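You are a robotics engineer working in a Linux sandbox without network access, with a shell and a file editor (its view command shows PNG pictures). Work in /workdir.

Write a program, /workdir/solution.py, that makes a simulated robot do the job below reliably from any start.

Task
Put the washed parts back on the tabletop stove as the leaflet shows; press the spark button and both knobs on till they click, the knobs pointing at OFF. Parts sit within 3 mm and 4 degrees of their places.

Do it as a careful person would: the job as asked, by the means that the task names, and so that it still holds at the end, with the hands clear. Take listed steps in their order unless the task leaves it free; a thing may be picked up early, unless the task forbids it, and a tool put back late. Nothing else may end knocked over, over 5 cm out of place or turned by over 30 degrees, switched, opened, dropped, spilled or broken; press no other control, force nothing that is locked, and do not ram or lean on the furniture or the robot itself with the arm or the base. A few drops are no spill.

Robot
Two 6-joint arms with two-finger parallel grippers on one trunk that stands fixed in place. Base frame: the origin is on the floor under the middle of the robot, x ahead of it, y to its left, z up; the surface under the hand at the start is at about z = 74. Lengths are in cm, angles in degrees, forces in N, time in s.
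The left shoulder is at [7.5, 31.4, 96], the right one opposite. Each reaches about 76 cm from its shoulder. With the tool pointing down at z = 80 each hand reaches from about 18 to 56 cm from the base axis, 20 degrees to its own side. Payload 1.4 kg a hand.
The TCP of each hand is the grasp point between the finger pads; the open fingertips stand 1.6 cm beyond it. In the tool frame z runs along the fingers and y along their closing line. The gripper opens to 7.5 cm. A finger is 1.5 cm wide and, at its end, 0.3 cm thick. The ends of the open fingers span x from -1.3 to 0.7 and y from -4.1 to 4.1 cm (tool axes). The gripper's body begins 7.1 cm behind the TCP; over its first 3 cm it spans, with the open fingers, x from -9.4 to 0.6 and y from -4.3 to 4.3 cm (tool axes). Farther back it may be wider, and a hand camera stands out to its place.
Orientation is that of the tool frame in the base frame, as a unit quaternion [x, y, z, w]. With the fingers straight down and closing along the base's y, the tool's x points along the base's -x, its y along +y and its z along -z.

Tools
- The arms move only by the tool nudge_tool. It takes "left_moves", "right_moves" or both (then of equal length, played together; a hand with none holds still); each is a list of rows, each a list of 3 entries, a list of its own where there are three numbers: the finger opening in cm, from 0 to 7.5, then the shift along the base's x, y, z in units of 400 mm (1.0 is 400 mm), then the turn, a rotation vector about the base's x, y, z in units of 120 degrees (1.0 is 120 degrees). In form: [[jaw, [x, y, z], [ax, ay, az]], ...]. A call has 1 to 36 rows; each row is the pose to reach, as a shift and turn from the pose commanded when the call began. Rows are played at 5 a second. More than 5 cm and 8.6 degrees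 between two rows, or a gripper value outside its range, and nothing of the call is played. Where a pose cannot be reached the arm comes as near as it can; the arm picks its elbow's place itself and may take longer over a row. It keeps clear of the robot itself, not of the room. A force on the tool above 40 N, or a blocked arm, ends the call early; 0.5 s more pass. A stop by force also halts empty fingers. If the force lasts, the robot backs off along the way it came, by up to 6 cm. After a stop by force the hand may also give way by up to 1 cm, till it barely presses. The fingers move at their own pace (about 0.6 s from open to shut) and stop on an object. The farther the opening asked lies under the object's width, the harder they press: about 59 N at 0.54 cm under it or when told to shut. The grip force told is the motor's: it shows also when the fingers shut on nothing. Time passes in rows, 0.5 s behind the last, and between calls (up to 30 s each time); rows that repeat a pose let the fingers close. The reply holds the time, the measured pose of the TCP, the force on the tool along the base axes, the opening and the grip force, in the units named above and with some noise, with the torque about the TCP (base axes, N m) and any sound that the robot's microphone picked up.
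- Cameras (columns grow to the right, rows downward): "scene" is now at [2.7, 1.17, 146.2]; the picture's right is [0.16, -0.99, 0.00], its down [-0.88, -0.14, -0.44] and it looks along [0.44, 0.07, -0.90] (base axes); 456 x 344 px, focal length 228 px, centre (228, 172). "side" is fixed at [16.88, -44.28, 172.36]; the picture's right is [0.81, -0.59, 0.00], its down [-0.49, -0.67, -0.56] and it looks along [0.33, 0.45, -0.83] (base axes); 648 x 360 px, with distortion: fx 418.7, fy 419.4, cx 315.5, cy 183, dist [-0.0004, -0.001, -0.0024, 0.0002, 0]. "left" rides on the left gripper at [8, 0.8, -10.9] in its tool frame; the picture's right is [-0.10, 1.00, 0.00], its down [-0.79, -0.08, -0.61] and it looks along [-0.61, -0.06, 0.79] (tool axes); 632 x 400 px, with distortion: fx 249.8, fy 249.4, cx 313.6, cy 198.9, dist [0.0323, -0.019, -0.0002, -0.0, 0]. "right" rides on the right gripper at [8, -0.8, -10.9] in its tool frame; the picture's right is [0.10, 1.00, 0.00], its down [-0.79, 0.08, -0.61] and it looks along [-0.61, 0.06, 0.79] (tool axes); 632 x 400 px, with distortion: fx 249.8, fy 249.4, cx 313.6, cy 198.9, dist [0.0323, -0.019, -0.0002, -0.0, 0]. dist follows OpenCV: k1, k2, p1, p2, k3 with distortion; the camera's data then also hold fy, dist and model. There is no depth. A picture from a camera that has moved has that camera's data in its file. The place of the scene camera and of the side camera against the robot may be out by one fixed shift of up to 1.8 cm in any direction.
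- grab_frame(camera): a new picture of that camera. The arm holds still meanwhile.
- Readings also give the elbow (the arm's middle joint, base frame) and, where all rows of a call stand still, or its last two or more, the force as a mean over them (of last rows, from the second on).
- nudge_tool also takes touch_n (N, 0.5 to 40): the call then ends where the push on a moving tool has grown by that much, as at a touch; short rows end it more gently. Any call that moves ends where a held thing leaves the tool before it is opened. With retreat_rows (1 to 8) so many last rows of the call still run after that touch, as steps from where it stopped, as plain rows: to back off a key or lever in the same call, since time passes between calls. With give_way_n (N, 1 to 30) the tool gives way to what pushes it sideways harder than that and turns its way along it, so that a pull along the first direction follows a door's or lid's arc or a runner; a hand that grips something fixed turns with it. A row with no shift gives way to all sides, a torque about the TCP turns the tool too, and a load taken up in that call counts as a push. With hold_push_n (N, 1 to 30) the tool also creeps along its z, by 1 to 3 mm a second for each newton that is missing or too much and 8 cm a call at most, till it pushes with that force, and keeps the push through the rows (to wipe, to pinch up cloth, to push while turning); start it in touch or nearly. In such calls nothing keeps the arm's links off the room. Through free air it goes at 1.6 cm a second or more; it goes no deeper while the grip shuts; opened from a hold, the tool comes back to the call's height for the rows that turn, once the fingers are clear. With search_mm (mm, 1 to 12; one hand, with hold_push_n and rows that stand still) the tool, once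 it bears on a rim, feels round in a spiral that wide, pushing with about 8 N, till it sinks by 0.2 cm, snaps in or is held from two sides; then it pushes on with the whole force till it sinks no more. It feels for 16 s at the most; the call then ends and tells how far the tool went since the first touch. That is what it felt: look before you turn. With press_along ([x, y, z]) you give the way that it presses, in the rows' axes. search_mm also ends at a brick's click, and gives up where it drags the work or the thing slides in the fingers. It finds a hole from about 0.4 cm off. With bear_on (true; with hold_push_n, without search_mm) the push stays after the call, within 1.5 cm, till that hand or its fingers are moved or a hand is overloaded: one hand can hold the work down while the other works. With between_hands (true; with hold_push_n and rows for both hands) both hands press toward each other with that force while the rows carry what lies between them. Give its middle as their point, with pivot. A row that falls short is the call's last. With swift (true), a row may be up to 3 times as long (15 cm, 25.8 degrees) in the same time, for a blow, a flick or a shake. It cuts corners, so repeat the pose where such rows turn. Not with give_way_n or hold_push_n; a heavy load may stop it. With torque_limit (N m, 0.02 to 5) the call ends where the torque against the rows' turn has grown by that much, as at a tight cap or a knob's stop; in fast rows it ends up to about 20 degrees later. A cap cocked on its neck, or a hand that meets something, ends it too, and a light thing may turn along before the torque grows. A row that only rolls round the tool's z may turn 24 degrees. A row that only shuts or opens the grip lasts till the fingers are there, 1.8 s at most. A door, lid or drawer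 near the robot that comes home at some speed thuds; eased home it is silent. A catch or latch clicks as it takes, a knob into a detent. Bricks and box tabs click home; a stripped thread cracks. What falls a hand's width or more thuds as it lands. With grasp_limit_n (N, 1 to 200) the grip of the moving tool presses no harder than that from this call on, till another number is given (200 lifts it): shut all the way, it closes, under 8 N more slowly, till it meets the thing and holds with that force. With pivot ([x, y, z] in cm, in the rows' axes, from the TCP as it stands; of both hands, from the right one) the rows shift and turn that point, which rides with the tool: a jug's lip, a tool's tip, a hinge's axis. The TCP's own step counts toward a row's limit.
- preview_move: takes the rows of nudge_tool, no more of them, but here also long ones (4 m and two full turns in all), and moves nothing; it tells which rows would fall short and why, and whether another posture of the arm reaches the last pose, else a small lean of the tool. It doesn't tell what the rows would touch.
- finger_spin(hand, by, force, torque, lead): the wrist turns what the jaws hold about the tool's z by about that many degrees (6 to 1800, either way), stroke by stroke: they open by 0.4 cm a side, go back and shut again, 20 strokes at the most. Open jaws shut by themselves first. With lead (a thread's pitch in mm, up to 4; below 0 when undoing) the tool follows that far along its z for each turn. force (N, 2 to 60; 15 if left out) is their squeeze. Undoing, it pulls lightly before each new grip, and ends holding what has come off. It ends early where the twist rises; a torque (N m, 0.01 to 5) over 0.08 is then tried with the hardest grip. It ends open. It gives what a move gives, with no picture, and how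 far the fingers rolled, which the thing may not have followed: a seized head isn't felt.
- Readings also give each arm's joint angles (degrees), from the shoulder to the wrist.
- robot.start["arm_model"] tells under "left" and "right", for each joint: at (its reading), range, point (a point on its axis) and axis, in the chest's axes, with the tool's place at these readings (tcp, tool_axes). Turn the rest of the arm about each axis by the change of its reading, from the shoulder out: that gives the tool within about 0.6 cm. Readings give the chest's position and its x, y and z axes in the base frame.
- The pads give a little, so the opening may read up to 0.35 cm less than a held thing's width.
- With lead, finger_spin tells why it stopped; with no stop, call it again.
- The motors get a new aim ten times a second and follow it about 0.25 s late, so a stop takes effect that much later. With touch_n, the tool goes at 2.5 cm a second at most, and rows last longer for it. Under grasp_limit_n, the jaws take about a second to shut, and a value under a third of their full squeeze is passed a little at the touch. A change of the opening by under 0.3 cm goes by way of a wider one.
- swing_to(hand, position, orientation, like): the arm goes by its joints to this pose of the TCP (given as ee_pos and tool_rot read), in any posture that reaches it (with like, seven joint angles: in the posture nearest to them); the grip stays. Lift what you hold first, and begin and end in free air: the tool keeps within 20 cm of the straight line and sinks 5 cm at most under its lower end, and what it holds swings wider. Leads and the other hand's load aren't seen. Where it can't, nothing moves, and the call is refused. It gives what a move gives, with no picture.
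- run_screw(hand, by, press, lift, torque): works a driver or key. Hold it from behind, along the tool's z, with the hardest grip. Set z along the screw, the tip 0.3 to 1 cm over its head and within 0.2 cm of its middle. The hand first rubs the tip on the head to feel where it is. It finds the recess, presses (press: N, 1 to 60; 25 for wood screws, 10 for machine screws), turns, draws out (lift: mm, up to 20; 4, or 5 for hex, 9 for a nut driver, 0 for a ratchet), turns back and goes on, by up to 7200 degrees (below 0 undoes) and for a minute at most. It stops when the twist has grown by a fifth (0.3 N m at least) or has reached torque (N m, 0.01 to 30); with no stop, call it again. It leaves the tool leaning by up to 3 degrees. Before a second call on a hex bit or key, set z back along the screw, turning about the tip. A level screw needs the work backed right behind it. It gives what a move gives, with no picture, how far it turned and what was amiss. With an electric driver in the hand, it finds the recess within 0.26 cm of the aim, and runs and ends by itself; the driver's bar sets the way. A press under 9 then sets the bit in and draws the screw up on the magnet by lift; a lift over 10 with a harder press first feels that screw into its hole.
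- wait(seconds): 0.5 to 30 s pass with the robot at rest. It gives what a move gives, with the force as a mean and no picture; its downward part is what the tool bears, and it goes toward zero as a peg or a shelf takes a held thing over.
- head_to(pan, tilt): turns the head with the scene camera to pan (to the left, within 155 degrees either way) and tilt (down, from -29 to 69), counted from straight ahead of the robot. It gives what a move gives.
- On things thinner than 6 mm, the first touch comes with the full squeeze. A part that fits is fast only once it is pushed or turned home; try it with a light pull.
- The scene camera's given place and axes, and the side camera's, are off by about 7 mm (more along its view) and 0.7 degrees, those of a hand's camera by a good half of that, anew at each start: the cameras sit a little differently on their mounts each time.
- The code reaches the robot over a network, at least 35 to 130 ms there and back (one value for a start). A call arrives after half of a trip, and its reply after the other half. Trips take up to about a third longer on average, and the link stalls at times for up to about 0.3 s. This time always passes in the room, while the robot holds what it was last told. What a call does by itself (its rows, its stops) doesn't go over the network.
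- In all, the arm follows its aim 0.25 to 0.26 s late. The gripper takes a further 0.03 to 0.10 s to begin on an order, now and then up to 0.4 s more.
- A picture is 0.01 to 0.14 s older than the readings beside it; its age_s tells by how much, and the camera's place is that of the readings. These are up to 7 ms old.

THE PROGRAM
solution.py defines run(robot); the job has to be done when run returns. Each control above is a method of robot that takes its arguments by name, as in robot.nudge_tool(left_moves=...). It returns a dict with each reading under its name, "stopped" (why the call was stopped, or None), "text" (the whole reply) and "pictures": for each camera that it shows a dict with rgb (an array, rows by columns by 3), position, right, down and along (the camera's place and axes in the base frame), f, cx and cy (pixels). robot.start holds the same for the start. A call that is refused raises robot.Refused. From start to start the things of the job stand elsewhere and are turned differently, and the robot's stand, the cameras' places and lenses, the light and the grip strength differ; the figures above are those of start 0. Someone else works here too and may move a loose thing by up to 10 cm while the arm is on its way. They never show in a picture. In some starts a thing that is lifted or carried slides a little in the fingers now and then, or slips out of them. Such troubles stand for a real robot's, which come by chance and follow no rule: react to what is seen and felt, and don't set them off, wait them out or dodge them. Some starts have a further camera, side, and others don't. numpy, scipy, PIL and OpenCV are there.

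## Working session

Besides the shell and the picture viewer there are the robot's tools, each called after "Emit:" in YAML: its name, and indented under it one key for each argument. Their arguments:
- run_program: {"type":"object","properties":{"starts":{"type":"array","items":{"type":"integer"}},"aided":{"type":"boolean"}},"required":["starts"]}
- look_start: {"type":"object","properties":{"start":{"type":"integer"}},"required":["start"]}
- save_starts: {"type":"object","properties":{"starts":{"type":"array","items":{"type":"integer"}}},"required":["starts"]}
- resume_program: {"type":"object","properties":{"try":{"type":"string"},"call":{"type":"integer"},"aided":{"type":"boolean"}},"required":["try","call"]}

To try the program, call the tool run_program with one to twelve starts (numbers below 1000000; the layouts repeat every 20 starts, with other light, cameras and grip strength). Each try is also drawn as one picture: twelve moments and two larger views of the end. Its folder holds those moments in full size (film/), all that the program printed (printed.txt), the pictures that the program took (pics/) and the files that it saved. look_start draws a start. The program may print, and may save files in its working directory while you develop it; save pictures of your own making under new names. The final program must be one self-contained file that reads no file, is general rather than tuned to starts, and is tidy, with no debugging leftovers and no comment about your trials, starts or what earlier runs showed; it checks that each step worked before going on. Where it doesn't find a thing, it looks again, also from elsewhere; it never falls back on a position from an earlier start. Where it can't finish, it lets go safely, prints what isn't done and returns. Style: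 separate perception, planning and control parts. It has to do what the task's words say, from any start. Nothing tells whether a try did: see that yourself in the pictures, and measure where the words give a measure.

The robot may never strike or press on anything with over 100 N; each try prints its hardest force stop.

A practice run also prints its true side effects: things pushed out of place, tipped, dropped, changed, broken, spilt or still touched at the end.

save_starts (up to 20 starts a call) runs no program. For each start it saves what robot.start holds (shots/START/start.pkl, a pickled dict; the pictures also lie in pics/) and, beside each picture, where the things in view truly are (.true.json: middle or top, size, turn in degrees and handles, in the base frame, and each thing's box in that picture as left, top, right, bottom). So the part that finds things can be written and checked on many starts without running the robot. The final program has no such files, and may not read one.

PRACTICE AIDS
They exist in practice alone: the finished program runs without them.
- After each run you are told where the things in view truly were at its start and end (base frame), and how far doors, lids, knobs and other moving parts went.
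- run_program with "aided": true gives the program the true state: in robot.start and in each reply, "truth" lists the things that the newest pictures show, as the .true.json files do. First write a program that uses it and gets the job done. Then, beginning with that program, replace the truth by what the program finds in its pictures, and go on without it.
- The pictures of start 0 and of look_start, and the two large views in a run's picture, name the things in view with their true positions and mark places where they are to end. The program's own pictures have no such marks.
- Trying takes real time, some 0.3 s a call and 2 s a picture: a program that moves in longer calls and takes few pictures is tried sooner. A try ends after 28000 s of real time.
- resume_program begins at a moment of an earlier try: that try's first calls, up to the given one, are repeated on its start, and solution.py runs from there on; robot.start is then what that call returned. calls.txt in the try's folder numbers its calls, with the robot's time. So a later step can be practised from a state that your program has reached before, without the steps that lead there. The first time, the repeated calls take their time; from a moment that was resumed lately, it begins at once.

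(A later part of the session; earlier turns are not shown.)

```bash
cd /workdir && cat src/f_scene.py src/g_planning.py
```

```text
# ======================================================================================
# Perception: where the things and the hands are
# ======================================================================================

class Mishap(Exception):
    """A step did not go as planned."""


@dataclass(eq=False)
class Part:
    kind: Kind
    pose: np.ndarray
    covariance: np.ndarray
    place: Place = None    # once it is seen to sit there


class Scene:
    """The things on the table, as far as they have been seen."""

    def __init__(self):
        self.stove, self.leaflet, self.boards, self.parts = None, None, [], []

    def landmarks(self, but=None):
        return [(STOVE, self.stove)] + [(p.kind.shape, p.pose) for p in self.parts if p.place and p is not but]

    def things(self, but=None):
        return [(STOVE, self.stove)] + [(p.kind.shape, p.pose) for p in self.parts if p is not but]

    def obstacles(self, but=None):
        return self.things(but) + [(BOARD, T) for T in self.boards] + [(LEAFLET, self.leaflet)]

    def goal(self, place):
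        return self.stove @ place.local

    def track(self, part, view, doubt):
        """Update a part from a picture, allowing for this much further doubt; False if it isn't there."""
        covariance = part.covariance + np.diag(doubt ** 2)
        fit = search_pose(view, [(part.kind.shape, pose())], part.pose, covariance, self.things(part))
        if fit.support < 0.55 or fit.seen < 30:
            return False
        part.pose, part.covariance = fit.pose, fit.covariance
        return True


class Hand:
    """What is known of one hand: where it is, how its camera sits and what it holds."""

    def __init__(self, name, reply, picture):
        self.name, self.error = name, ArmError(name)
        self.note(reply)
        self.stated_mount = inverse(self.error.reading) @ View(picture).stated
        self.mount, self.mount_doubt = self.stated_mount, np.diag(spread(0.4, 0.4) ** 2)
        self.jaw = FULL_OPENING
        self.part, self.hold = None, None    # the part in its fingers, and its pose in the tool's frame

    @property
    def tool(self):
        return self.error.true_pose()

    def note(self, reply):
        rotation = Rotation.from_quat(reply[f'{self.name}_tool_rot']).as_matrix()
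        self.error.follow(pose(rotation, reply[f'{self.name}_ee_pos']))
        self.width = reply[f'{self.name}_grip_width']
        self.force = np.array(reply.get(f'{self.name}_mean force', reply[f'{self.name}_wrist_force']))

    def calibrate(self, picture):
        """Find how the camera sits from where it shows the empty fingers."""
        view = View(picture)
        view.camera = self.mount
        fit = search_pose(view, [(finger_outline(self.name, self.width), pose())], pose(), self.mount_doubt)
        if fit.support > 0.6:
            self.mount = inverse(fit.pose) @ self.mount
            self.mount_doubt = fit.covariance + np.diag(spread(0.05, 0.02) ** 2)
        return fit.support > 0.6

    def view(self, picture):
        view = View(picture)
        self.error.follow(view.stated @ inverse(self.stated_mount))
        view.camera = self.tool @ self.mount
        view.screens = [(gripper_shape(self.name, self.width), inverse(self.mount))]
        return view

    def locate(self, view, scene):
        """Correct the hand's pose by what the picture shows of the stove; False if they disagree."""
        tool, held = self.tool, [(self.part.kind.shape, self.tool @ self.hold)] if self.part else []
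        frame = pose(position=tool[:3, 3])
        bodies = [(shape, inverse(frame) @ T) for shape, T in scene.landmarks(self.part)]
        fit = search_pose(view, bodies, frame, self.error.uncertainty(), held)
        if fit.support > 0.6 and fit.seen > 100:
            self.error.learn(frame @ inverse(fit.pose) @ tool, fit.information)
            view.camera = self.tool @ self.mount
        return fit.support > 0.6 or fit.seen < 300

    def measure_hold(self, view, scene, doubt):
        """Update the held part's pose from a picture; False if it isn't in the fingers."""
        self.part.pose = self.tool @ self.hold
        if not scene.track(self.part, view, doubt):
            return False
        self.hold = inverse(self.tool) @ self.part.pose
        return True


# ======================================================================================
# Planning: grips, viewpoints and routes
# ======================================================================================

HOVER = 5.5          # a hand comes straight down from this height over its work
RELAY_COST = 3.5     # of setting a part down on the way to take it anew


class Relief:
    """The height of whatever stands around, on a grid."""

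    CELL, CORNER, CELLS = 0.2, np.array([-10.0, -95.0]), np.array([600, 950])
    TRUNK = grid(steps(-10, 10.5, 0.4), steps(-38, 38, 0.4), [103.0])

    def __init__(self, bodies):
        self.height = np.full(self.CELLS, TABLE, np.float32)
        for points in [self.TRUNK] + [carry(T, shape.cloud) for shape, T in bodies]:
            np.maximum.at(self.height, self.cells(points), points[:, 2].astype(np.float32))
        self.widened = {}

    def cells(self, points):
        return tuple(np.clip(((points[..., i] - self.CORNER[i]) / self.CELL).astype(np.int32), 0, self.CELLS[i] - 1)
                     for i in (0, 1))

    def under(self, points, margin):
        """The greatest height within the margin around each point."""
        if margin not in self.widened:
            size = 2 * round(margin / self.CELL) + 1
            disc = cv2.getStructuringElement(cv2.MORPH_ELLIPSE, (size, size))
            self.widened[margin] = cv2.dilate(self.height, disc)
        return self.widened[margin][self.cells(points)]

    def shortfall(self, tools, cloud, margin):
        """How far each tool pose must rise to keep the points of the cloud clear."""
        points, room = cloud
        tools, points = tools.astype(np.float32), points.astype(np.float32)
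        placed = points @ tools[..., :3, :3].swapaxes(-1, -2) + tools[..., None, :3, 3]
        return (self.under(placed, margin) + room - placed[..., 2]).max(-1)


def strain(hand, tools):
    """How awkward each pose is for the arm; infinite where it is out of reach."""
    posture = Posture(hand.name, hand.error.reading_for(tools))
    cost = (0.4 * (posture.joints[..., 5] / 90) ** 2 + (np.maximum(12 - posture.leeway, 0) / 10) ** 2
            + (np.maximum(1.2 - posture.slack, 0) / 1.0) ** 2)
    return np.where(posture.possible(2.5, 0.2), cost, np.inf)


def stance_cost(hand, relief, tools, opening, easy_lean):
    """The cost of working at each pose with the fingers open, coming straight down to it."""
    cost = strain(hand, tools) + (np.degrees(np.arccos(np.clip(-tools[..., 2, 2], -1, 1))) / easy_lean) ** 2
    left = np.isfinite(cost)
    if left.any():
        cloud = gripper_cloud(hand.name, opening)
        cost[left] += (0.3 * strain(hand, raised(tools[left], HOVER))
                       + np.where(relief.shortfall(tools[left], cloud, 0.4) > 0, np.inf, 0)
                       + 0.5 * np.clip(relief.shortfall(tools[left], cloud, 1.2), 0, 1))
    return cost


def stances(hand, relief, kind, T, easy_lean, near=None):
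    """For each grip on a part at T: its least cost, and the part's frame turned to suit it."""
    grips, _, shallowness = kind.grips
    frames = T @ kind.turns
    tools = frames @ grips[:, None]
    cost = stance_cost(hand, relief, tools, kind.opening, easy_lean) + 2.0 * shallowness[:, None]
    if near is not None:
        cost += np.linalg.norm(tools[..., :3, :3] - near[:3, :3], axis=(-2, -1))
    return cost.min(1), frames[cost.argmin(1)]


@dataclass
class Move:
    """One carry of a part: `turn @ grip` is the tool in the part's frame, `goal @ grip` in the room."""
    cost: float
    hand: Hand
    part: Part
    turn: np.ndarray
    grip: np.ndarray
    goal: np.ndarray
    place: Place = None    # None if the part is only set down at the goal

    @property
    def pick(self):
        return self.part.pose @ self.turn @ self.grip


def best_move(hands, part, picks, drops):
    """The cheapest carry, from each hand's stances at both of its ends."""
    moves = []
    for hand, (pick_cost, frames), (drop_cost, goals) in zip(hands, picks, drops):
        i = (pick_cost + drop_cost).argmin()
        moves.append(Move(pick_cost[i] + drop_cost[i], hand, part, inverse(part.pose) @ frames[i],
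                          part.kind.grips[0][i], goals[i]))
    return min(moves, key=lambda move: move.cost)


def free_spots(scene, part):
    """Level places on the stove's front and on the boards where the part can be set down."""
    radius, spots = part.kind.radius, []
    front = grid([-7.5], [-14.5, -4.75, 4.75, 14.5], [0]) if radius < 3 else np.zeros((0, 3))
    spots += list(carry(scene.stove, front))
    for board in scene.boards:
        spots += list(carry(board, grid(*(steps(-half, half, 4.0) for half in BOARD_HALF - radius - 0.5), [0])))
    others = [p for p in scene.parts if p is not part]
    return [spot for spot in spots if np.abs(carry(inverse(scene.stove), spot)[:2] / (STOVE_HALF + radius + 2)).max() > 1
            or spot[2] > BOARD_TOP + 1
            if all(np.hypot(*(spot - p.pose[:3, 3])[:2]) > radius + p.kind.radius + 1.2 for p in others)]


def plan_move(scene, hands, part, place):
    """The next carry on the part's way to its place: straight there, or to where it is taken anew."""
    kind, goal = part.kind, scene.goal(place)
    relief = Relief(scene.obstacles(part))
    picks = [stances(hand, relief, kind, part.pose, 35) for hand in hands]
    drops = [stances(hand, relief, kind, goal, 22) for hand in hands]
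    best = best_move(hands, part, picks, drops)
    best.place = place
    least = RELAY_COST + sum(min(cost.min() for cost, _ in end) for end in (picks, drops))
    if best.cost <= least or not np.isfinite(least):
        return best
    spots = sorted(free_spots(scene, part), key=lambda spot: np.linalg.norm(spot - part.pose[:3, 3])
                   + 1.5 * np.linalg.norm(spot - goal[:3, 3]))
    for tried, spot in enumerate(spots):
        if best.cost < least + 0.15 * tried:
            break
        for yaw in np.arange(0, kind.period or 1, 30):
            relays = [stances(hand, relief, kind, upright(*spot, yaw), 50) for hand in hands]
            move = best_move(hands, part, picks, relays)
            move.cost += RELAY_COST + best_move(hands, part, relays, drops).cost
            best = min(best, move, key=lambda m: m.cost)
    return best


def adjust_move(scene, move):
    """The same carry, planned anew for where the part and the hand are now."""
    hand, part = move.hand, move.part
    relief = Relief(scene.obstacles(part))
    picks = stances(hand, relief, part.kind, part.pose, 35, near=hand.tool)
    adjusted = best_move([hand], part, [picks], [stances(hand, relief, part.kind, move.goal, 22 if move.place else 50)])
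    adjusted.place = move.place
    return adjusted


def drop_frame(scene, hand, goal):
    """The goal's frame, turned to suit the way in which the hand holds its part."""
    kind = hand.part.kind
    frames = goal @ kind.turns
    cost = stance_cost(hand, Relief(scene.obstacles(hand.part)), frames @ inverse(hand.hold), kind.opening, 50)
    return frames[cost.argmin()] if np.isfinite(cost.min()) else None


def viewpoint(scene, hand, target, distance, avoid=()):
    """The cost and the pose of a clear look at a point, from other sides than the cameras in `avoid`."""
    relief, cloud = Relief(scene.obstacles()), gripper_cloud(hand.name, FULL_OPENING)
    rotations = np.array([pointing(yaw, tilt) for yaw in range(0, 360, 15) for tilt in range(-15, 46, 5)])
    sight = rotations @ turn(1, -18)[:, 2]
    ranges = distance * np.array([1.0, 1.2, 1.5])[:, None]
    cameras = target - ranges[..., None] * sight
    tools = pose(rotations, cameras - rotations @ hand.mount[:3, 3])
    ray = target - sight[:, None] * np.arange(4.0, 16.0)[:, None]
    cost = (strain(hand, tools) + 3 * (1 + sight[:, 2]) + 3 * (ranges / distance - 1)
            + 3 * (relief.under(ray, 0.4) > ray[..., 2]).any(1)
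            + 0.15 * np.linalg.norm(rotations - hand.tool[:3, :3], axis=(1, 2))
            + np.where(relief.shortfall(tools, cloud, 1.6) > -1.5, np.inf, 0))
    for camera in avoid:
        cost += 3 * np.exp(-np.linalg.norm(cameras - camera[:3, 3], axis=-1) / (0.4 * distance))
    best = np.unravel_index(cost.argmin(), cost.shape)
    return cost[best], tools[best]


def between(start, end, shares):
    """Poses on the straight way from one pose to another."""
    return displaced(start, np.outer(shares, displacement(end, start)))


def stride(start, end):
    """The length of a step between poses, a turn of 3 degrees counting as 1 cm."""
    step = displacement(end, start)
    return max(np.linalg.norm(step[3:]), np.degrees(np.linalg.norm(step[:3])) / 3)


def sweep(hand, start, end, pull, lean):
    """Poses from start to end, drawn towards the shoulder and leaning outward on the way."""
    def heading(T):
        out = Posture(hand.name, T).out
        bearing = np.degrees(np.arctan2(out[1], out[0]))
        return bearing + wrap(np.degrees(np.arctan2(-T[0, 1], T[1, 1])) - bearing)

    first, last = heading(start), heading(end)
    shares = steps(0, 1, 1 / (stride(start, end) + abs(last - first) / 3 + 2 * abs(pull) + lean / 2 + 1))
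    unturned = [pose(turn(2, -yaw) @ T[:3, :3], T[:3, 3]) for yaw, T in ((first, start), (last, end))]
    tools = displaced(between(*unturned, shares), np.outer(np.radians(first + shares * (last - first)), np.eye(6)[2]))
    out, bulge = Posture(hand.name, tools).out, np.minimum(4 * np.minimum(shares, 1 - shares), 1)[:, None]
    return displaced(tools, bulge * np.c_[np.radians(lean) * np.cross(out, UP), -pull * out])


def route(scene, hand, end):
    """Stretches of poses that take the hand and its load to `end`: up, across and down."""
    start, relief = hand.tool, Relief(scene.obstacles(hand.part))
    points, room = gripper_cloud(hand.name, round(hand.width * 2 + 0.5) / 2)
    if hand.part:
        load = carry(hand.hold, hand.part.kind.shape.cloud[::3])
        points, room = np.vstack([points, load]), np.r_[room, np.full(len(load), 0.1)]
    for pull, lean in sorted(grid([0, 3, 6, 10, 15, -5, -10], [0, 10, 20]).tolist(), key=lambda d: abs(d[0]) + d[1] / 2):
        tools = sweep(hand, start, end, pull, lean)
        z = tools[:, 2, 3] + np.maximum(relief.shortfall(tools, (points, room + 1.2), 1.6), 0)
        z = np.minimum(np.maximum.accumulate(z), np.maximum.accumulate(z[::-1])[::-1])
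        tools[:, 2, 3] = (z - 1.2 * np.abs(np.subtract.outer(*[np.arange(len(z))] * 2))).max(1)
        legs = [between(start, tools[0], steps(0, 1, 0.2)), tools, between(tools[-1], end, steps(0, 1, 0.2))]
        if Posture(hand.name, hand.error.reading_for(np.concatenate(legs)[1:])).possible(0.5, 0.05).all():
            return legs
    raise Mishap(f'the {hand.name} arm has no free way')
```

```bash
cd /workdir && cat src/h_control.py dev/aid.py dev/rec.py dev/x1.py dev/ld.py dev/ba.py
```

```text
# ======================================================================================
# Control: moving the arms
# ======================================================================================

class Driver:
    """Moves the hands to true poses and keeps what is known of them up to date."""

    ROWS = 20    # in one call

    def __init__(self, robot, scene):
        self.robot, self.scene = robot, scene
        self.hands = [Hand(name, robot.start, self.picture(name)) for name in HANDS]

    def picture(self, camera):
        return self.robot.grab_frame(camera=camera)['pictures'][camera]

    def play(self, hand, readings, **guards):
        """Run through poses as the arm reads them; gives the last reply."""
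        for first in range(0, len(readings), self.ROWS):
            moves = [displacement(T, hand.error.reading) for T in readings[first:first + self.ROWS]]
            rows = [[hand.jaw, (move[3:] / 40).tolist(), (np.degrees(move[:3]) / 120).tolist()] for move in moves]
            reply = self.robot.nudge_tool(**{f'{hand.name}_moves': rows}, **guards)
            for each in self.hands:
                each.note(reply)
            if reply['stopped']:
                break
        return reply

    def glide(self, hand, end, pace=2.0, **guards):
        """Go straight to a pose, `pace` cm a row."""
        start, end = hand.error.reading, hand.error.reading_for(end)
        return self.play(hand, between(start, end, steps(0, 1, pace / (stride(start, end) + 1e-3))[1:]), **guards)

    def settle(self, hand, end, **guards):
        """Go to a nearby pose, and go on correcting till the arm has truly come there."""
        for _ in range(4):
            reply = self.glide(hand, end, **guards)
            miss = displacement(end, hand.tool)
            if reply['stopped'] or np.linalg.norm(miss[3:]) + 5 * np.linalg.norm(miss[:3]) < 0.08:
                break
        return reply

    def travel(self, hand, end):
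        """Go to a pose by a free way."""
        rows = []
        for leg in route(self.scene, hand, end):
            way = np.r_[0, np.cumsum([stride(a, b) for a, b in zip(leg, leg[1:])])]
            if way[-1] > 0.2:
                at = np.interp(steps(0, way[-1], 2.4)[1:], way, np.arange(len(leg)) * (1 - 1e-9))
                rows += rows[-1:] + [between(leg[int(i)], leg[int(i) + 1], [i % 1])[0] for i in at]
        reply = self.play(hand, hand.error.reading_for(np.array(rows or [end])))
        if stride(hand.tool, end) > 1.5:
            raise Mishap(f'the {hand.name} hand did not get through: {reply["stopped"]}')

    def set_jaws(self, hand, opening):
        if opening != hand.jaw:
            hand.jaw = opening
            self.play(hand, [hand.error.reading] * 3)

    def look(self, hand):
        view = hand.view(self.picture(hand.name))
        hand.locate(view, self.scene)
        return view

    def park(self, hand):
        end = pose(pointing(0), (25, 48 if hand.name == 'left' else -48, 99))
        if stride(hand.tool, end) > 5:
            self.travel(hand, end)

    def take_turn(self, hand):
        for other in self.hands:
            if other is not hand:
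                self.park(other)
KINDS={k.name:k for k in (PAN,LARGE_HEAD,SMALL_HEAD,LARGE_RING,SMALL_RING,LARGE_CAP,SMALL_CAP,SUPPORT,KNOB,BUTTON)}
def true_pose(t,boards=()):
    k=KINDS[t['name']]; c=np.array(t['centre'],float); R=turn(2,t['yaw']+90+(45 if k is SUPPORT else 0))
    if t['tilt'] and boards:
        B=min(boards,key=lambda B:np.linalg.norm(B[:3,3]-c)); l=carry(inverse(B),c)[:2]; i=np.argmax(np.abs(l)-BOARD_HALF)
        out=B[:3,i]*np.sign(l[i]); R=from_rotvec(np.radians(t['tilt'])*np.cross(UP,out))@R
        return pose(R,c-R[:,2]*k.height/2)
    return pose(R,(c[0],c[1],t['foot_top_z'][0]))
def seed(sc,T,parts=True):
    st=[t for t in T if 'tabletop' in t['name']][0]
    sc.stove=upright(*st['centre'][:2],STOVE_TOP,st['yaw']+90)@upright(-.65,0,0)
    sc.boards=[upright(*t['centre'][:2],BOARD_TOP,t['yaw']+90) for t in T if 'board' in t['name']]
    sc.leaflet=upright(sc.stove[0,3]+27,sc.stove[1,3],TABLE)@pose(turn(1,-63))@upright(15,0,0)
    if parts: sc.parts=[Part(KINDS[t['name']],true_pose(t,sc.boards),np.diag(spread((1+t['tilt']/3,1+t['tilt']/3,3),(.2,.2,.1))**2)) for t in T if t['name'] in KINDS]
import pickle,time,traceback
class Rec:
    def __init__(s,r):
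        s.r=r; s.start=r.start; s.Refused=r.Refused; s.log=[]; s.truth={}; s.add('start',{},r.start)
    def add(s,name,kw,rep):
        d=dict(rep); d['tag']=name; d['kw']=kw
        d['pictures']={c:{k:(cv2.imencode('.png',v)[1] if k=='rgb' else v) for k,v in p.items()} for c,p in (rep.get('pictures') or {}).items()}
        s.log.append(d); s.last=rep
        if name=='grab_frame': s.seen=rep.get('truth')
        if name=='nudge_tool':
            h='left' if 'left_moves' in kw else 'right'; g={k:v for k,v in kw.items() if 'moves' not in k}
            extra=[l for l in rep['text'].split('\n') if not l.startswith(('t:','left','right','chest','head pan','truth'))]
            if g or rep['stopped'] or extra: print('   call',len(s.log)-1,h,g,'F',rep[h+'_wrist_force'],'w',rep[h+'_grip_width'],'stopped:',rep['stopped'],[e[:200] for e in extra])
    def __getattr__(s,name):
        def f(**kw):
            rep=getattr(s.r,name)(**kw); s.add(name,kw,rep); return rep
        return f
    def save(s): pickle.dump(s.log,open('log.pkl','wb'))
def fmt(d): return '[%5.1f %5.1f %5.1f | %5.2f %5.2f %5.2f]'%(*np.degrees(d[:3]),*d[3:])
def spy(cls,name,show):
    f=getattr(cls,name)
    def g(*a,**k):
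        st=show(*a,**k); next(st); r=f(*a,**k)
        try: st.send(r)
        except StopIteration: pass
        return r
    setattr(cls,name,g)
_search=search_pose; LAST={}
def search_pose(*a,**k):
    LAST['fit']=_search(*a,**k); return LAST['fit']
def _loc(hand,view,scene,*a,**k):
    t=hand.tool; r=yield; f=LAST['fit']
    print('   pic %d %s locate sup %.2f seen %d'%(len(REC.log)-1,hand.name,f.support,f.seen),fmt(displacement(hand.tool,t)),'' if r else 'DISAGREE')
def _trk(scene,part,view,*a,**k):
    t=part.pose; r=yield; f=LAST['fit']
    print('     track %s sup %.2f seen %d'%(part.kind.name,f.support,f.seen),fmt(displacement(f.pose,t)),'sd',fmt(np.sqrt(np.diag(f.covariance))),'' if r else 'NOT THERE')
def _cal(hand,picture):
    t=hand.mount; r=yield
    print('   calib',hand.name,'sup %.2f'%LAST['fit'].support,fmt(displacement(hand.mount,t)))
spy(Hand,'locate',_loc); spy(Scene,'track',_trk); spy(Hand,'calibrate',_cal)
def tr(part):
    c=[t for t in (REC.seen or []) if t['name']==part.kind.name]
    if c:
        t=min(c,key=lambda t:np.linalg.norm(np.array(t['centre'])-part.pose[:3,3])); print('     TRUTH',t['centre'],t['yaw'],t['tilt'],t['foot_top_z'],'est',part.pose[:3,3].round(2),'lean %.1f'%lean_of(part.pose))
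def pick(d,sc,m):
    h,part,kind=m.hand,m.part,m.part.kind
    d.take_turn(h); d.set_jaws(h,kind.opening); d.travel(h,raised(m.pick,HOVER))
    sc.track(part,d.look(h),spread(1,(.5,.5,.2))); tr(part)
    m=adjust_move(sc,m)
    d.travel(h,raised(m.pick,kind.height-kind.tips[0]+1))
    sc.track(part,d.look(h),spread(.3,.1)); tr(part)
    d.settle(h,raised(m.pick,kind.height-kind.tips[0]+.3)); d.glide(h,m.pick,.5,touch_n=10)
    sc.track(part,d.look(h),spread(.3,.07)); tr(part)
    print('  at pick',fmt(displacement(h.tool,m.pick)))
    if stride(h.tool,m.pick)>.12: d.settle(h,m.pick)
    part.pose=part.pose@m.turn; before=inverse(h.tool)@part.pose
    d.set_jaws(h,0.0); print('  width',h.width,REC.last[h.name+'_grip_force'],h.force)
    h.part,h.hold=part,before
    d.glide(h,raised(h.tool,2.5),1.0)
    h.measure_hold(d.look(h),sc,spread(2,.1)); tr(part)
    print('  hold vs plan',fmt(displacement(h.tool@h.hold,h.tool@inverse(m.grip))),'width',h.width)
    return m
def put(d,sc,m):
    h,part,kind=m.hand,m.part,m.part.kind
    goal=drop_frame(sc,h,m.goal); depth=m.place.depth if m.place else 0.3
    d.travel(h,raised(goal,HOVER if m.place else 2)@inverse(h.hold))
    h.measure_hold(d.look(h),sc,spread(1,.08))
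    for i in range(3):
        d.settle(h,raised(goal,depth+.5)@inverse(h.hold))
        h.measure_hold(d.look(h),sc,spread(.5,.04)); tr(part)
        e=displacement(part.pose,raised(goal,depth+.5)); print('  over goal',fmt(e))
        if np.hypot(*e[3:5])<.07: break
    d.glide(h,goal@inverse(h.hold),.3,touch_n=8)
    print('  down (reading)',fmt(displacement(h.tool@h.hold,goal)),h.force)
    if m.place and m.place.clicks:
        d.look(h); tr(part)
        for k in range(4):
            r=d.glide(h,raised(h.tool,-.3),.15,touch_n=20); print('  press',fmt(displacement(h.tool@h.hold,goal)),h.force)
            if 'click' in r['text']: break
    d.picture(h.name); tr(part)
    part.pose=goal; part.covariance=np.diag(spread(2,(.15,.15,.2))**2); h.part=None
    d.set_jaws(h,kind.opening); d.glide(h,raised(h.tool,HOVER),1.5)
    sc.track(part,d.look(h),spread(.1,.01)); tr(part); print('  placed',fmt(displacement(part.pose,goal)))
    part.place=m.place
def run(robot):
    global REC
    REC=robot=Rec(robot)
    try:
        sc=Scene(); seed(sc,robot.start['truth']); d=Driver(robot,sc)
        for h in d.hands: h.calibrate(robot.start['pictures'][h.name]); d.park(h)
        for h in d.hands:
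            d.take_turn(h); sg=1 if h.name=='left' else -1; seen=[]
            for tgt,dist in (((-2,4*sg,0),30),((-6,0,0),20),((-4,9*sg,0),20)):
                d.travel(h,viewpoint(sc,h,carry(sc.stove,tgt),dist,seen)[1]); p=d.picture(h.name); h.calibrate(p)
                v=h.view(p); h.locate(v,sc); seen.append(v.camera)
        for place in PLACES:
            part=min([p for p in sc.parts if p.kind is place.kind and not p.place],key=lambda p:gap_between(p.pose,sc.goal(place)))
            for k in range(3):
                m=plan_move(sc,d.hands,part,place); print(place.name,m.hand.name,'cost %.1f'%m.cost,'lean %.0f'%(180-lean_of(m.pick)),'direct' if m.place else m.goal[:3,3])
                m=pick(d,sc,m); put(d,sc,m)
                if m.place: break
        for h in d.hands: d.park(h)
    except Exception: traceback.print_exc(file=__import__('sys').stdout)
    finally: robot.save()
import pickle,cv2,numpy as np,glob
def load(run):
    L=pickle.load(open(glob.glob(f'/workdir/runs/{run}/log.pkl')[0],'rb'))
    for d in L:
        for c,p in d['pictures'].items(): p['rgb']=cv2.imdecode(p['rgb'],1)
    return L
"""development only: bundle adjustment of model dimensions from edges"""
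import sys,os; sys.path.insert(0,'/workdir/dev')
from ld import *; from mont import mont
import glob
for f in sorted(glob.glob('/workdir/src/*.py')):
    exec(compile(open(f).read(),f,'exec'))
np.set_printoptions(precision=3,suppress=True,linewidth=170)
def draw(view,items,scale=2,others=(),flip=True,crop=None,gamma=.7,color=(255,0,255)):
    im=cv2.resize((255*(view.rgb[...,::-1]/255)**gamma).astype('u1'),None,fx=scale,fy=scale,interpolation=cv2.INTER_CUBIC)
    C=inverse(view.camera); pl=[(s,C@T) for s,T in items]; oth=[(s,C@T) for s,T in others]
    for i,(s,T) in enumerate(pl):
        e=view.edges_of(s,T,pl[:i]+pl[i+1:]+oth)
        for u in view.pixels(carry(T,e.points)):
            cv2.circle(im,tuple(np.round(((u+.5)*scale-.5)*8).astype(int)),6 if scale>1.5 else 3,color,-1,cv2.LINE_AA,3)
        for m in s.marks:
            u=view.pixels(carry(T,[*m[:2],0])); cv2.circle(im,tuple(np.round(((u+.5)*scale-.5)*8).astype(int)),12,(0,255,0),-1,cv2.LINE_AA,3)
    if crop is not None:
        u=view.project(crop[0]); x,y=(u*scale).astype(int); h=int(crop[1]*scale)
        im=cv2.copyMakeBorder(im,h+2000,h+2000,h+2000,h+2000,0)[y+2000:y+2000+2*h,x+2000:x+2000+2*h]
    return im[::-1,::-1].copy() if flip else im

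def bundle(make,params,free,obs,iters=(3,2,2,1.5,1.5),psig=.3,verbose=True):
    """make(params,o)->Shape; obs: dicts with view, T (shape pose in base), guess, sigma"""
    params=dict(params); p0=dict(params)
    for reach in iters:
        H=np.eye(len(free))/psig**2; g=np.array([(p0[k]-params[k]) for k in free])/psig**2; grp={};tot=[];cache={}
        for o in obs:
            key=o.get('key')
            if key not in cache: cache[key]=(make(params,o),[make({**params,k:params[k]+1e-4},o) for k in free])
            s,ds=cache[key]
            v=o['view'];T=o['T'];Tc=inverse(v.camera)@T
            oth=[(a,inverse(v.camera)@b) for a,b in o.get('others',())]
            e=v.edges_of(s,Tc,oth)
            if len(e.points)<10: continue
            px,n,ext=v.trace(e,Tc); off,cl=v.match(px,n,e.tone,reach)
            P=e.points; w=e.weight*np.minimum(ext/8,1)*cl
            dP=[]
            for d in ds:
                if len(d.edges)!=len(s.edges): dP.append(0*P);continue
                d0=d.solids; d.solids=[]; f=d.facing(inverse(Tc)[:3,3]); d.solids=d0
                full=np.full((len(d.edges),3),np.nan); full[f.index]=f.points
                x=np.nan_to_num((full[e.index]-P)/1e-4); x[np.abs(x).max(1)>30]=0; dP.append(x)
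            for j,m in enumerate(s.marks):
                fm=v.find_mark(Tc,m,oth+[(s,Tc)][:0])
                if fm is None: continue
                q=np.array([[*m[:2],0]]*2); P=np.r_[P,q]; n=np.r_[n,np.eye(2)]; off=np.r_[off,fm-v.pixels(carry(Tc,q[0]))]; w=np.r_[w,3,3]
                dP=[np.r_[x,(np.array([[*d.marks[j][:2],0]]*2)-q)/1e-4] for x,d in zip(dP,ds)]
            W=carry(T,P); px=v.project(W)
            sl=np.stack([((v.project(W+.01*a)-px)*n).sum(1)/.01 for a in np.eye(3)],1)
            J=np.c_[np.cross(W-T[:3,3],sl),sl]; G=np.stack([(x@T[:3,:3].T*sl).sum(1) for x in dP],1)
            w0=w.copy(); w=w/(1+(off/max(.6,.35*reach))**2)**2/.25
            pr=np.diag(o['sigma']**-2.); gk=o.get('group',id(o))
            if gk not in grp: grp[gk]=[pr.copy(),-pr@displacement(T,o['guess']),0]
            grp[gk][0]+=J.T@(J*w[:,None]); grp[gk][1]+=J.T@(w*off); grp[gk][2]=grp[gk][2]+J.T@(G*w[:,None])
            H+=G.T@(G*w[:,None]); g+=G.T@(w*off)
            tot.append(off[cl.size and w0>.1]); o['med']=np.median(np.abs(off[w0>.05])) if (w0>.05).any() else 9
        for A,a,B in grp.values(): Ai=np.linalg.inv(A); H-=B.T@Ai@B; g-=B.T@Ai@a
        d=np.linalg.solve(H,g)
        for k,x in zip(free,d): params[k]+=x
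        for o in obs:
            b=grp.get(o.get('group',id(o)))
            if b: o['T']=displaced(o['T'],np.linalg.solve(b[0],b[1]-b[2]@d))
        if verbose: print('reach',reach,'median',np.median(np.abs(np.concatenate(tot))).round(3))
    sd=np.sqrt(np.diag(np.linalg.inv(H)))
    print(', '.join(f'{k}={params[k]:.3f}' for k in free)); print(' sd',sd)
    return params
```

```bash
cd /workdir && ls runs runs/005_start14 start0/pics shots/0 shots/0/pics v | head -120; cat dev/mont.py dev/crop.py dev/c1.py dev/c2.py dev/c3.py dev/plan0.py
```

```text
runs:
002_start0
003_start2
003_start7
004_start14
005_start14

runs/005_start14:
calls.txt
film
film.png
log.pkl
pics
printed.txt
solution.py

shots/0:
pics
start.pkl

shots/0/pics:
000_left.json
000_left.png
000_left.true.json
000_right.json
000_right.png
000_right.true.json
000_scene.json
000_scene.png
000_scene.true.json
000_side.json
000_side.png
000_side.true.json

start0/pics:
000_left.json
000_left.png
000_right.json
000_right.png
000_scene.json
000_scene.png
000_side.json
000_side.png

v:
a.png
b.png
c.png
d.png
m0.png
m1.png
m2.png
m3.png
pm_drip_pan.png
pm_large_burner_cap.png
pm_large_burner_head.png
pm_large_flame_ring.png
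pm_pan_support.png
pm_small_burner_cap.png
pm_small_burner_head.png
pm_small_flame_ring.png
pm_spark_button.png
pm_stove_knob.png
import sys,cv2,numpy as np,glob,os
def mont(ims,cols,out,labels=None):
    h=max(i.shape[0] for i in ims);w=max(i.shape[1] for i in ims)
    rows=(len(ims)+cols-1)//cols
    M=np.zeros((rows*h,cols*w,3),np.uint8)
    for k,i in enumerate(ims):
        i=i.copy()
        if labels: cv2.putText(i,str(labels[k]),(3,14),0,.5,(0,255,255),1)
        M[k//cols*h:k//cols*h+i.shape[0],k%cols*w:k%cols*w+i.shape[1]]=i
    cv2.imwrite(out,M)
if __name__=='__main__':
    d=sys.argv[1];sc=float(sys.argv[2]);cols=int(sys.argv[3]);ims=[];lab=[]
    crop=eval(os.environ.get('CROP','None'))
    for n in sys.argv[4:]:
        f=glob.glob(f'{d}/pics/{int(n):03d}_*.png')[0]
        i=cv2.imread(f)
        if 'left' in f or 'right' in f: i=i[::-1,::-1]
        if crop: i=i[crop[1]:crop[3],crop[0]:crop[2]]
        ims.append(cv2.resize(i,None,fx=sc,fy=sc,interpolation=cv2.INTER_CUBIC));lab.append(n)
    mont(ims,cols,os.environ.get('OUT','v/a.png'),lab)
import sys,cv2,glob,numpy as np
sys.path.insert(0,'/workdir/dev')
from mont import mont
def crop(run,n,x,y,h,size=530,g=.55):
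    f=glob.glob(f'/workdir/runs/{run}/pics/{n:03d}_*.png')[0]; i=cv2.imread(f)
    if 'left' in f or 'right' in f: i=i[::-1,::-1]
    i=cv2.copyMakeBorder(np.ascontiguousarray(i),200,200,200,200,0)[int(y-h)+200:int(y+h)+200,int(x-h)+200:int(x+h)+200]
    return cv2.resize((255*(i/255)**g).astype('u1'),(size,size),interpolation=cv2.INTER_CUBIC)
exec(open('/workdir/dev/ba.py').read())
def reading(d,h): return pose(Rotation.from_quat(d[h+'_tool_rot']).as_matrix(),d[h+'_ee_pos'])
def fmt(d): return '[%5.2f %5.2f %5.2f | %5.2f %5.2f %5.2f]'%(*np.degrees(d[:3]),*d[3:])
L=load(sys.argv[1]); last={h:reading(L[0],h) for h in HANDS}; lastc=dict(last)
np.set_printoptions(precision=2,suppress=True,formatter={'float':lambda x:'%6.2f'%x})
for k,d in enumerate(L):
    if d['tag']=='grab_frame':
        continue
    if d['tag']!='nudge_tool': continue
    h='left' if 'left_moves' in d['kw'] else 'right'; r=d['kw'][h+'_moves'][-1]; cmd=np.r_[np.radians(np.array(r[2])*120),np.array(r[1])*40]
    now=reading(d,h); J=lambda T:Posture(h,T).joints
    if int(sys.argv[2])<=k<=int(sys.argv[3]):
        big=np.linalg.norm(cmd[3:])>1
        print(k,h[0],len(d['kw'][h+'_moves']),'cmd',fmt(cmd) if not big else ' '*43,'miss',fmt(displacement(now,displaced(last[h],cmd))),'dq cmd',np.clip(J(displaced(last[h],cmd))-J(last[h]),-9,9),'got',np.clip(J(now)-J(last[h]),-9,9) if not big else J(now)-J(displaced(last[h],cmd)))
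    for hh in HANDS: last[hh]=reading(d,hh)
exec(open('/workdir/dev/ba.py').read())
def reading(d,h): return pose(Rotation.from_quat(d[h+'_tool_rot']).as_matrix(),d[h+'_ee_pos'])
def fmt(d): return '[%5.2f %5.2f %5.2f | %5.2f %5.2f %5.2f]'%(*np.degrees(d[:3]),*d[3:])
L=load('005_start14')
for k in range(17,56):
    d=L[k]
    if 'right_ee_pos' in d: print(k,d['t'],d['right_ee_pos'],d['right_tool_rot'],d['right_joint angles'])
M={h:inverse(reading(L[0],h))@View(L[0]['pictures'][h]).stated for h in HANDS}
for k,d in enumerate(L[:100]):
    if d['tag']=='grab_frame':
        h=d['kw']['camera']; j=max(i for i in range(k) if h+'_ee_pos' in L[i])
        print(k,h,fmt(displacement(View(d['pictures'][h]).stated@inverse(CAMERA_MOUNT[h]),reading(L[j],h))),d['pictures'][h].get('age_s'))
print(L[44].keys(),L[44]['text'][:600])
exec(open('/workdir/dev/ba.py').read())
def reading(d,h): return pose(Rotation.from_quat(d[h+'_tool_rot']).as_matrix(),d[h+'_ee_pos'])
def fmt(d): return '[%5.2f %5.2f %5.2f | %5.2f %5.2f %5.2f]'%(*np.degrees(d[:3]),*d[3:])
L=load(sys.argv[1]); C={h:reading(L[0],h) for h in HANDS}; rows={h:[] for h in HANDS}
for k,d in enumerate(L):
    if d['tag']!='nudge_tool': continue
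    h='left' if 'left_moves' in d['kw'] else 'right'; r=d['kw'][h+'_moves'][-1]; cmd=np.r_[np.radians(np.array(r[2])*120),np.array(r[1])*40]
    C[h]=displaced(C[h],cmd); lag=displacement(reading(d,h),C[h]); rows[h].append((k,len(d['kw'][h+'_moves']),lag,cmd,Posture(h,reading(d,h)).joints-Posture(h,C[h]).joints))
for h in HANDS:
    for k,n,lag,cmd,dq in rows[h]: print(h[0],k,n,fmt(lag),' cmd',np.round(cmd[3:],2),' dq',dq.round(2))
    X=np.array([r[2] for r in rows[h]]); X-=X.mean(0); print('sd',fmt(X.std(0)),'autocorr',((X[1:]*X[:-1]).mean(0)/X.var(0)).round(2))
exec(open('/workdir/dev/ba.py').read()); exec(open('/workdir/dev/aid.py').read())
import time,json
for n in map(int,sys.argv[1:] or range(20)):
    s=pickle.load(open(f'shots/{n}/start.pkl','rb')); T=json.load(open(f'shots/{n}/pics/000_scene.true.json'))['things']
    sc=Scene(); seed(sc,T); hands=[Hand(h,s,s['pictures'][h]) for h in HANDS]
    for h in hands: h.error.follow(pose(pointing(0),(25,48 if h.name=='left' else -48,100)))
    print('layout',n,len(sc.parts)); t=time.time(); line=[]
    for place in PLACES:
        ps=[p for p in sc.parts if p.kind is place.kind and not p.place]
        if not ps: line.append(place.name+' MISSING'); continue
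        part=min(ps,key=lambda p:gap_between(p.pose,sc.goal(place))); txt=place.name.replace('burner ','').replace('left ','L').replace('right ','R')[:12]+':'
        for k in range(3):
            m=plan_move(sc,hands,part,place)
            if not np.isfinite(m.cost): txt+=' NONE'; part.place=place; part.pose=sc.goal(place); break
            h=m.hand; lean=lambda T:np.degrees(np.arccos(-T[2,2]))
            txt+=' %s%.0f/%.1f'%(h.name[0],lean(m.pick),m.cost)
            try:
                h.width=part.kind.opening
                route(sc,h,raised(m.pick,HOVER)); h.error.follow(h.error.reading_for(m.pick)); h.width=part.kind.width
                h.part=part; h.hold=inverse(m.grip); e=m.goal@m.grip
                route(sc,h,raised(e,HOVER))
            except Mishap: txt+=' NOROUTE'
            h.error.follow(h.error.reading_for(m.goal@m.grip)); h.part=None; part.pose=m.goal
            if m.place: part.place=place; break
            txt+='>(%.0f,%.0f,%.0f)'%tuple(m.goal[:3,3])
        line.append(txt)
    print('  '+' | '.join(line),'%.1fs'%(time.time()-t),flush=True)
```

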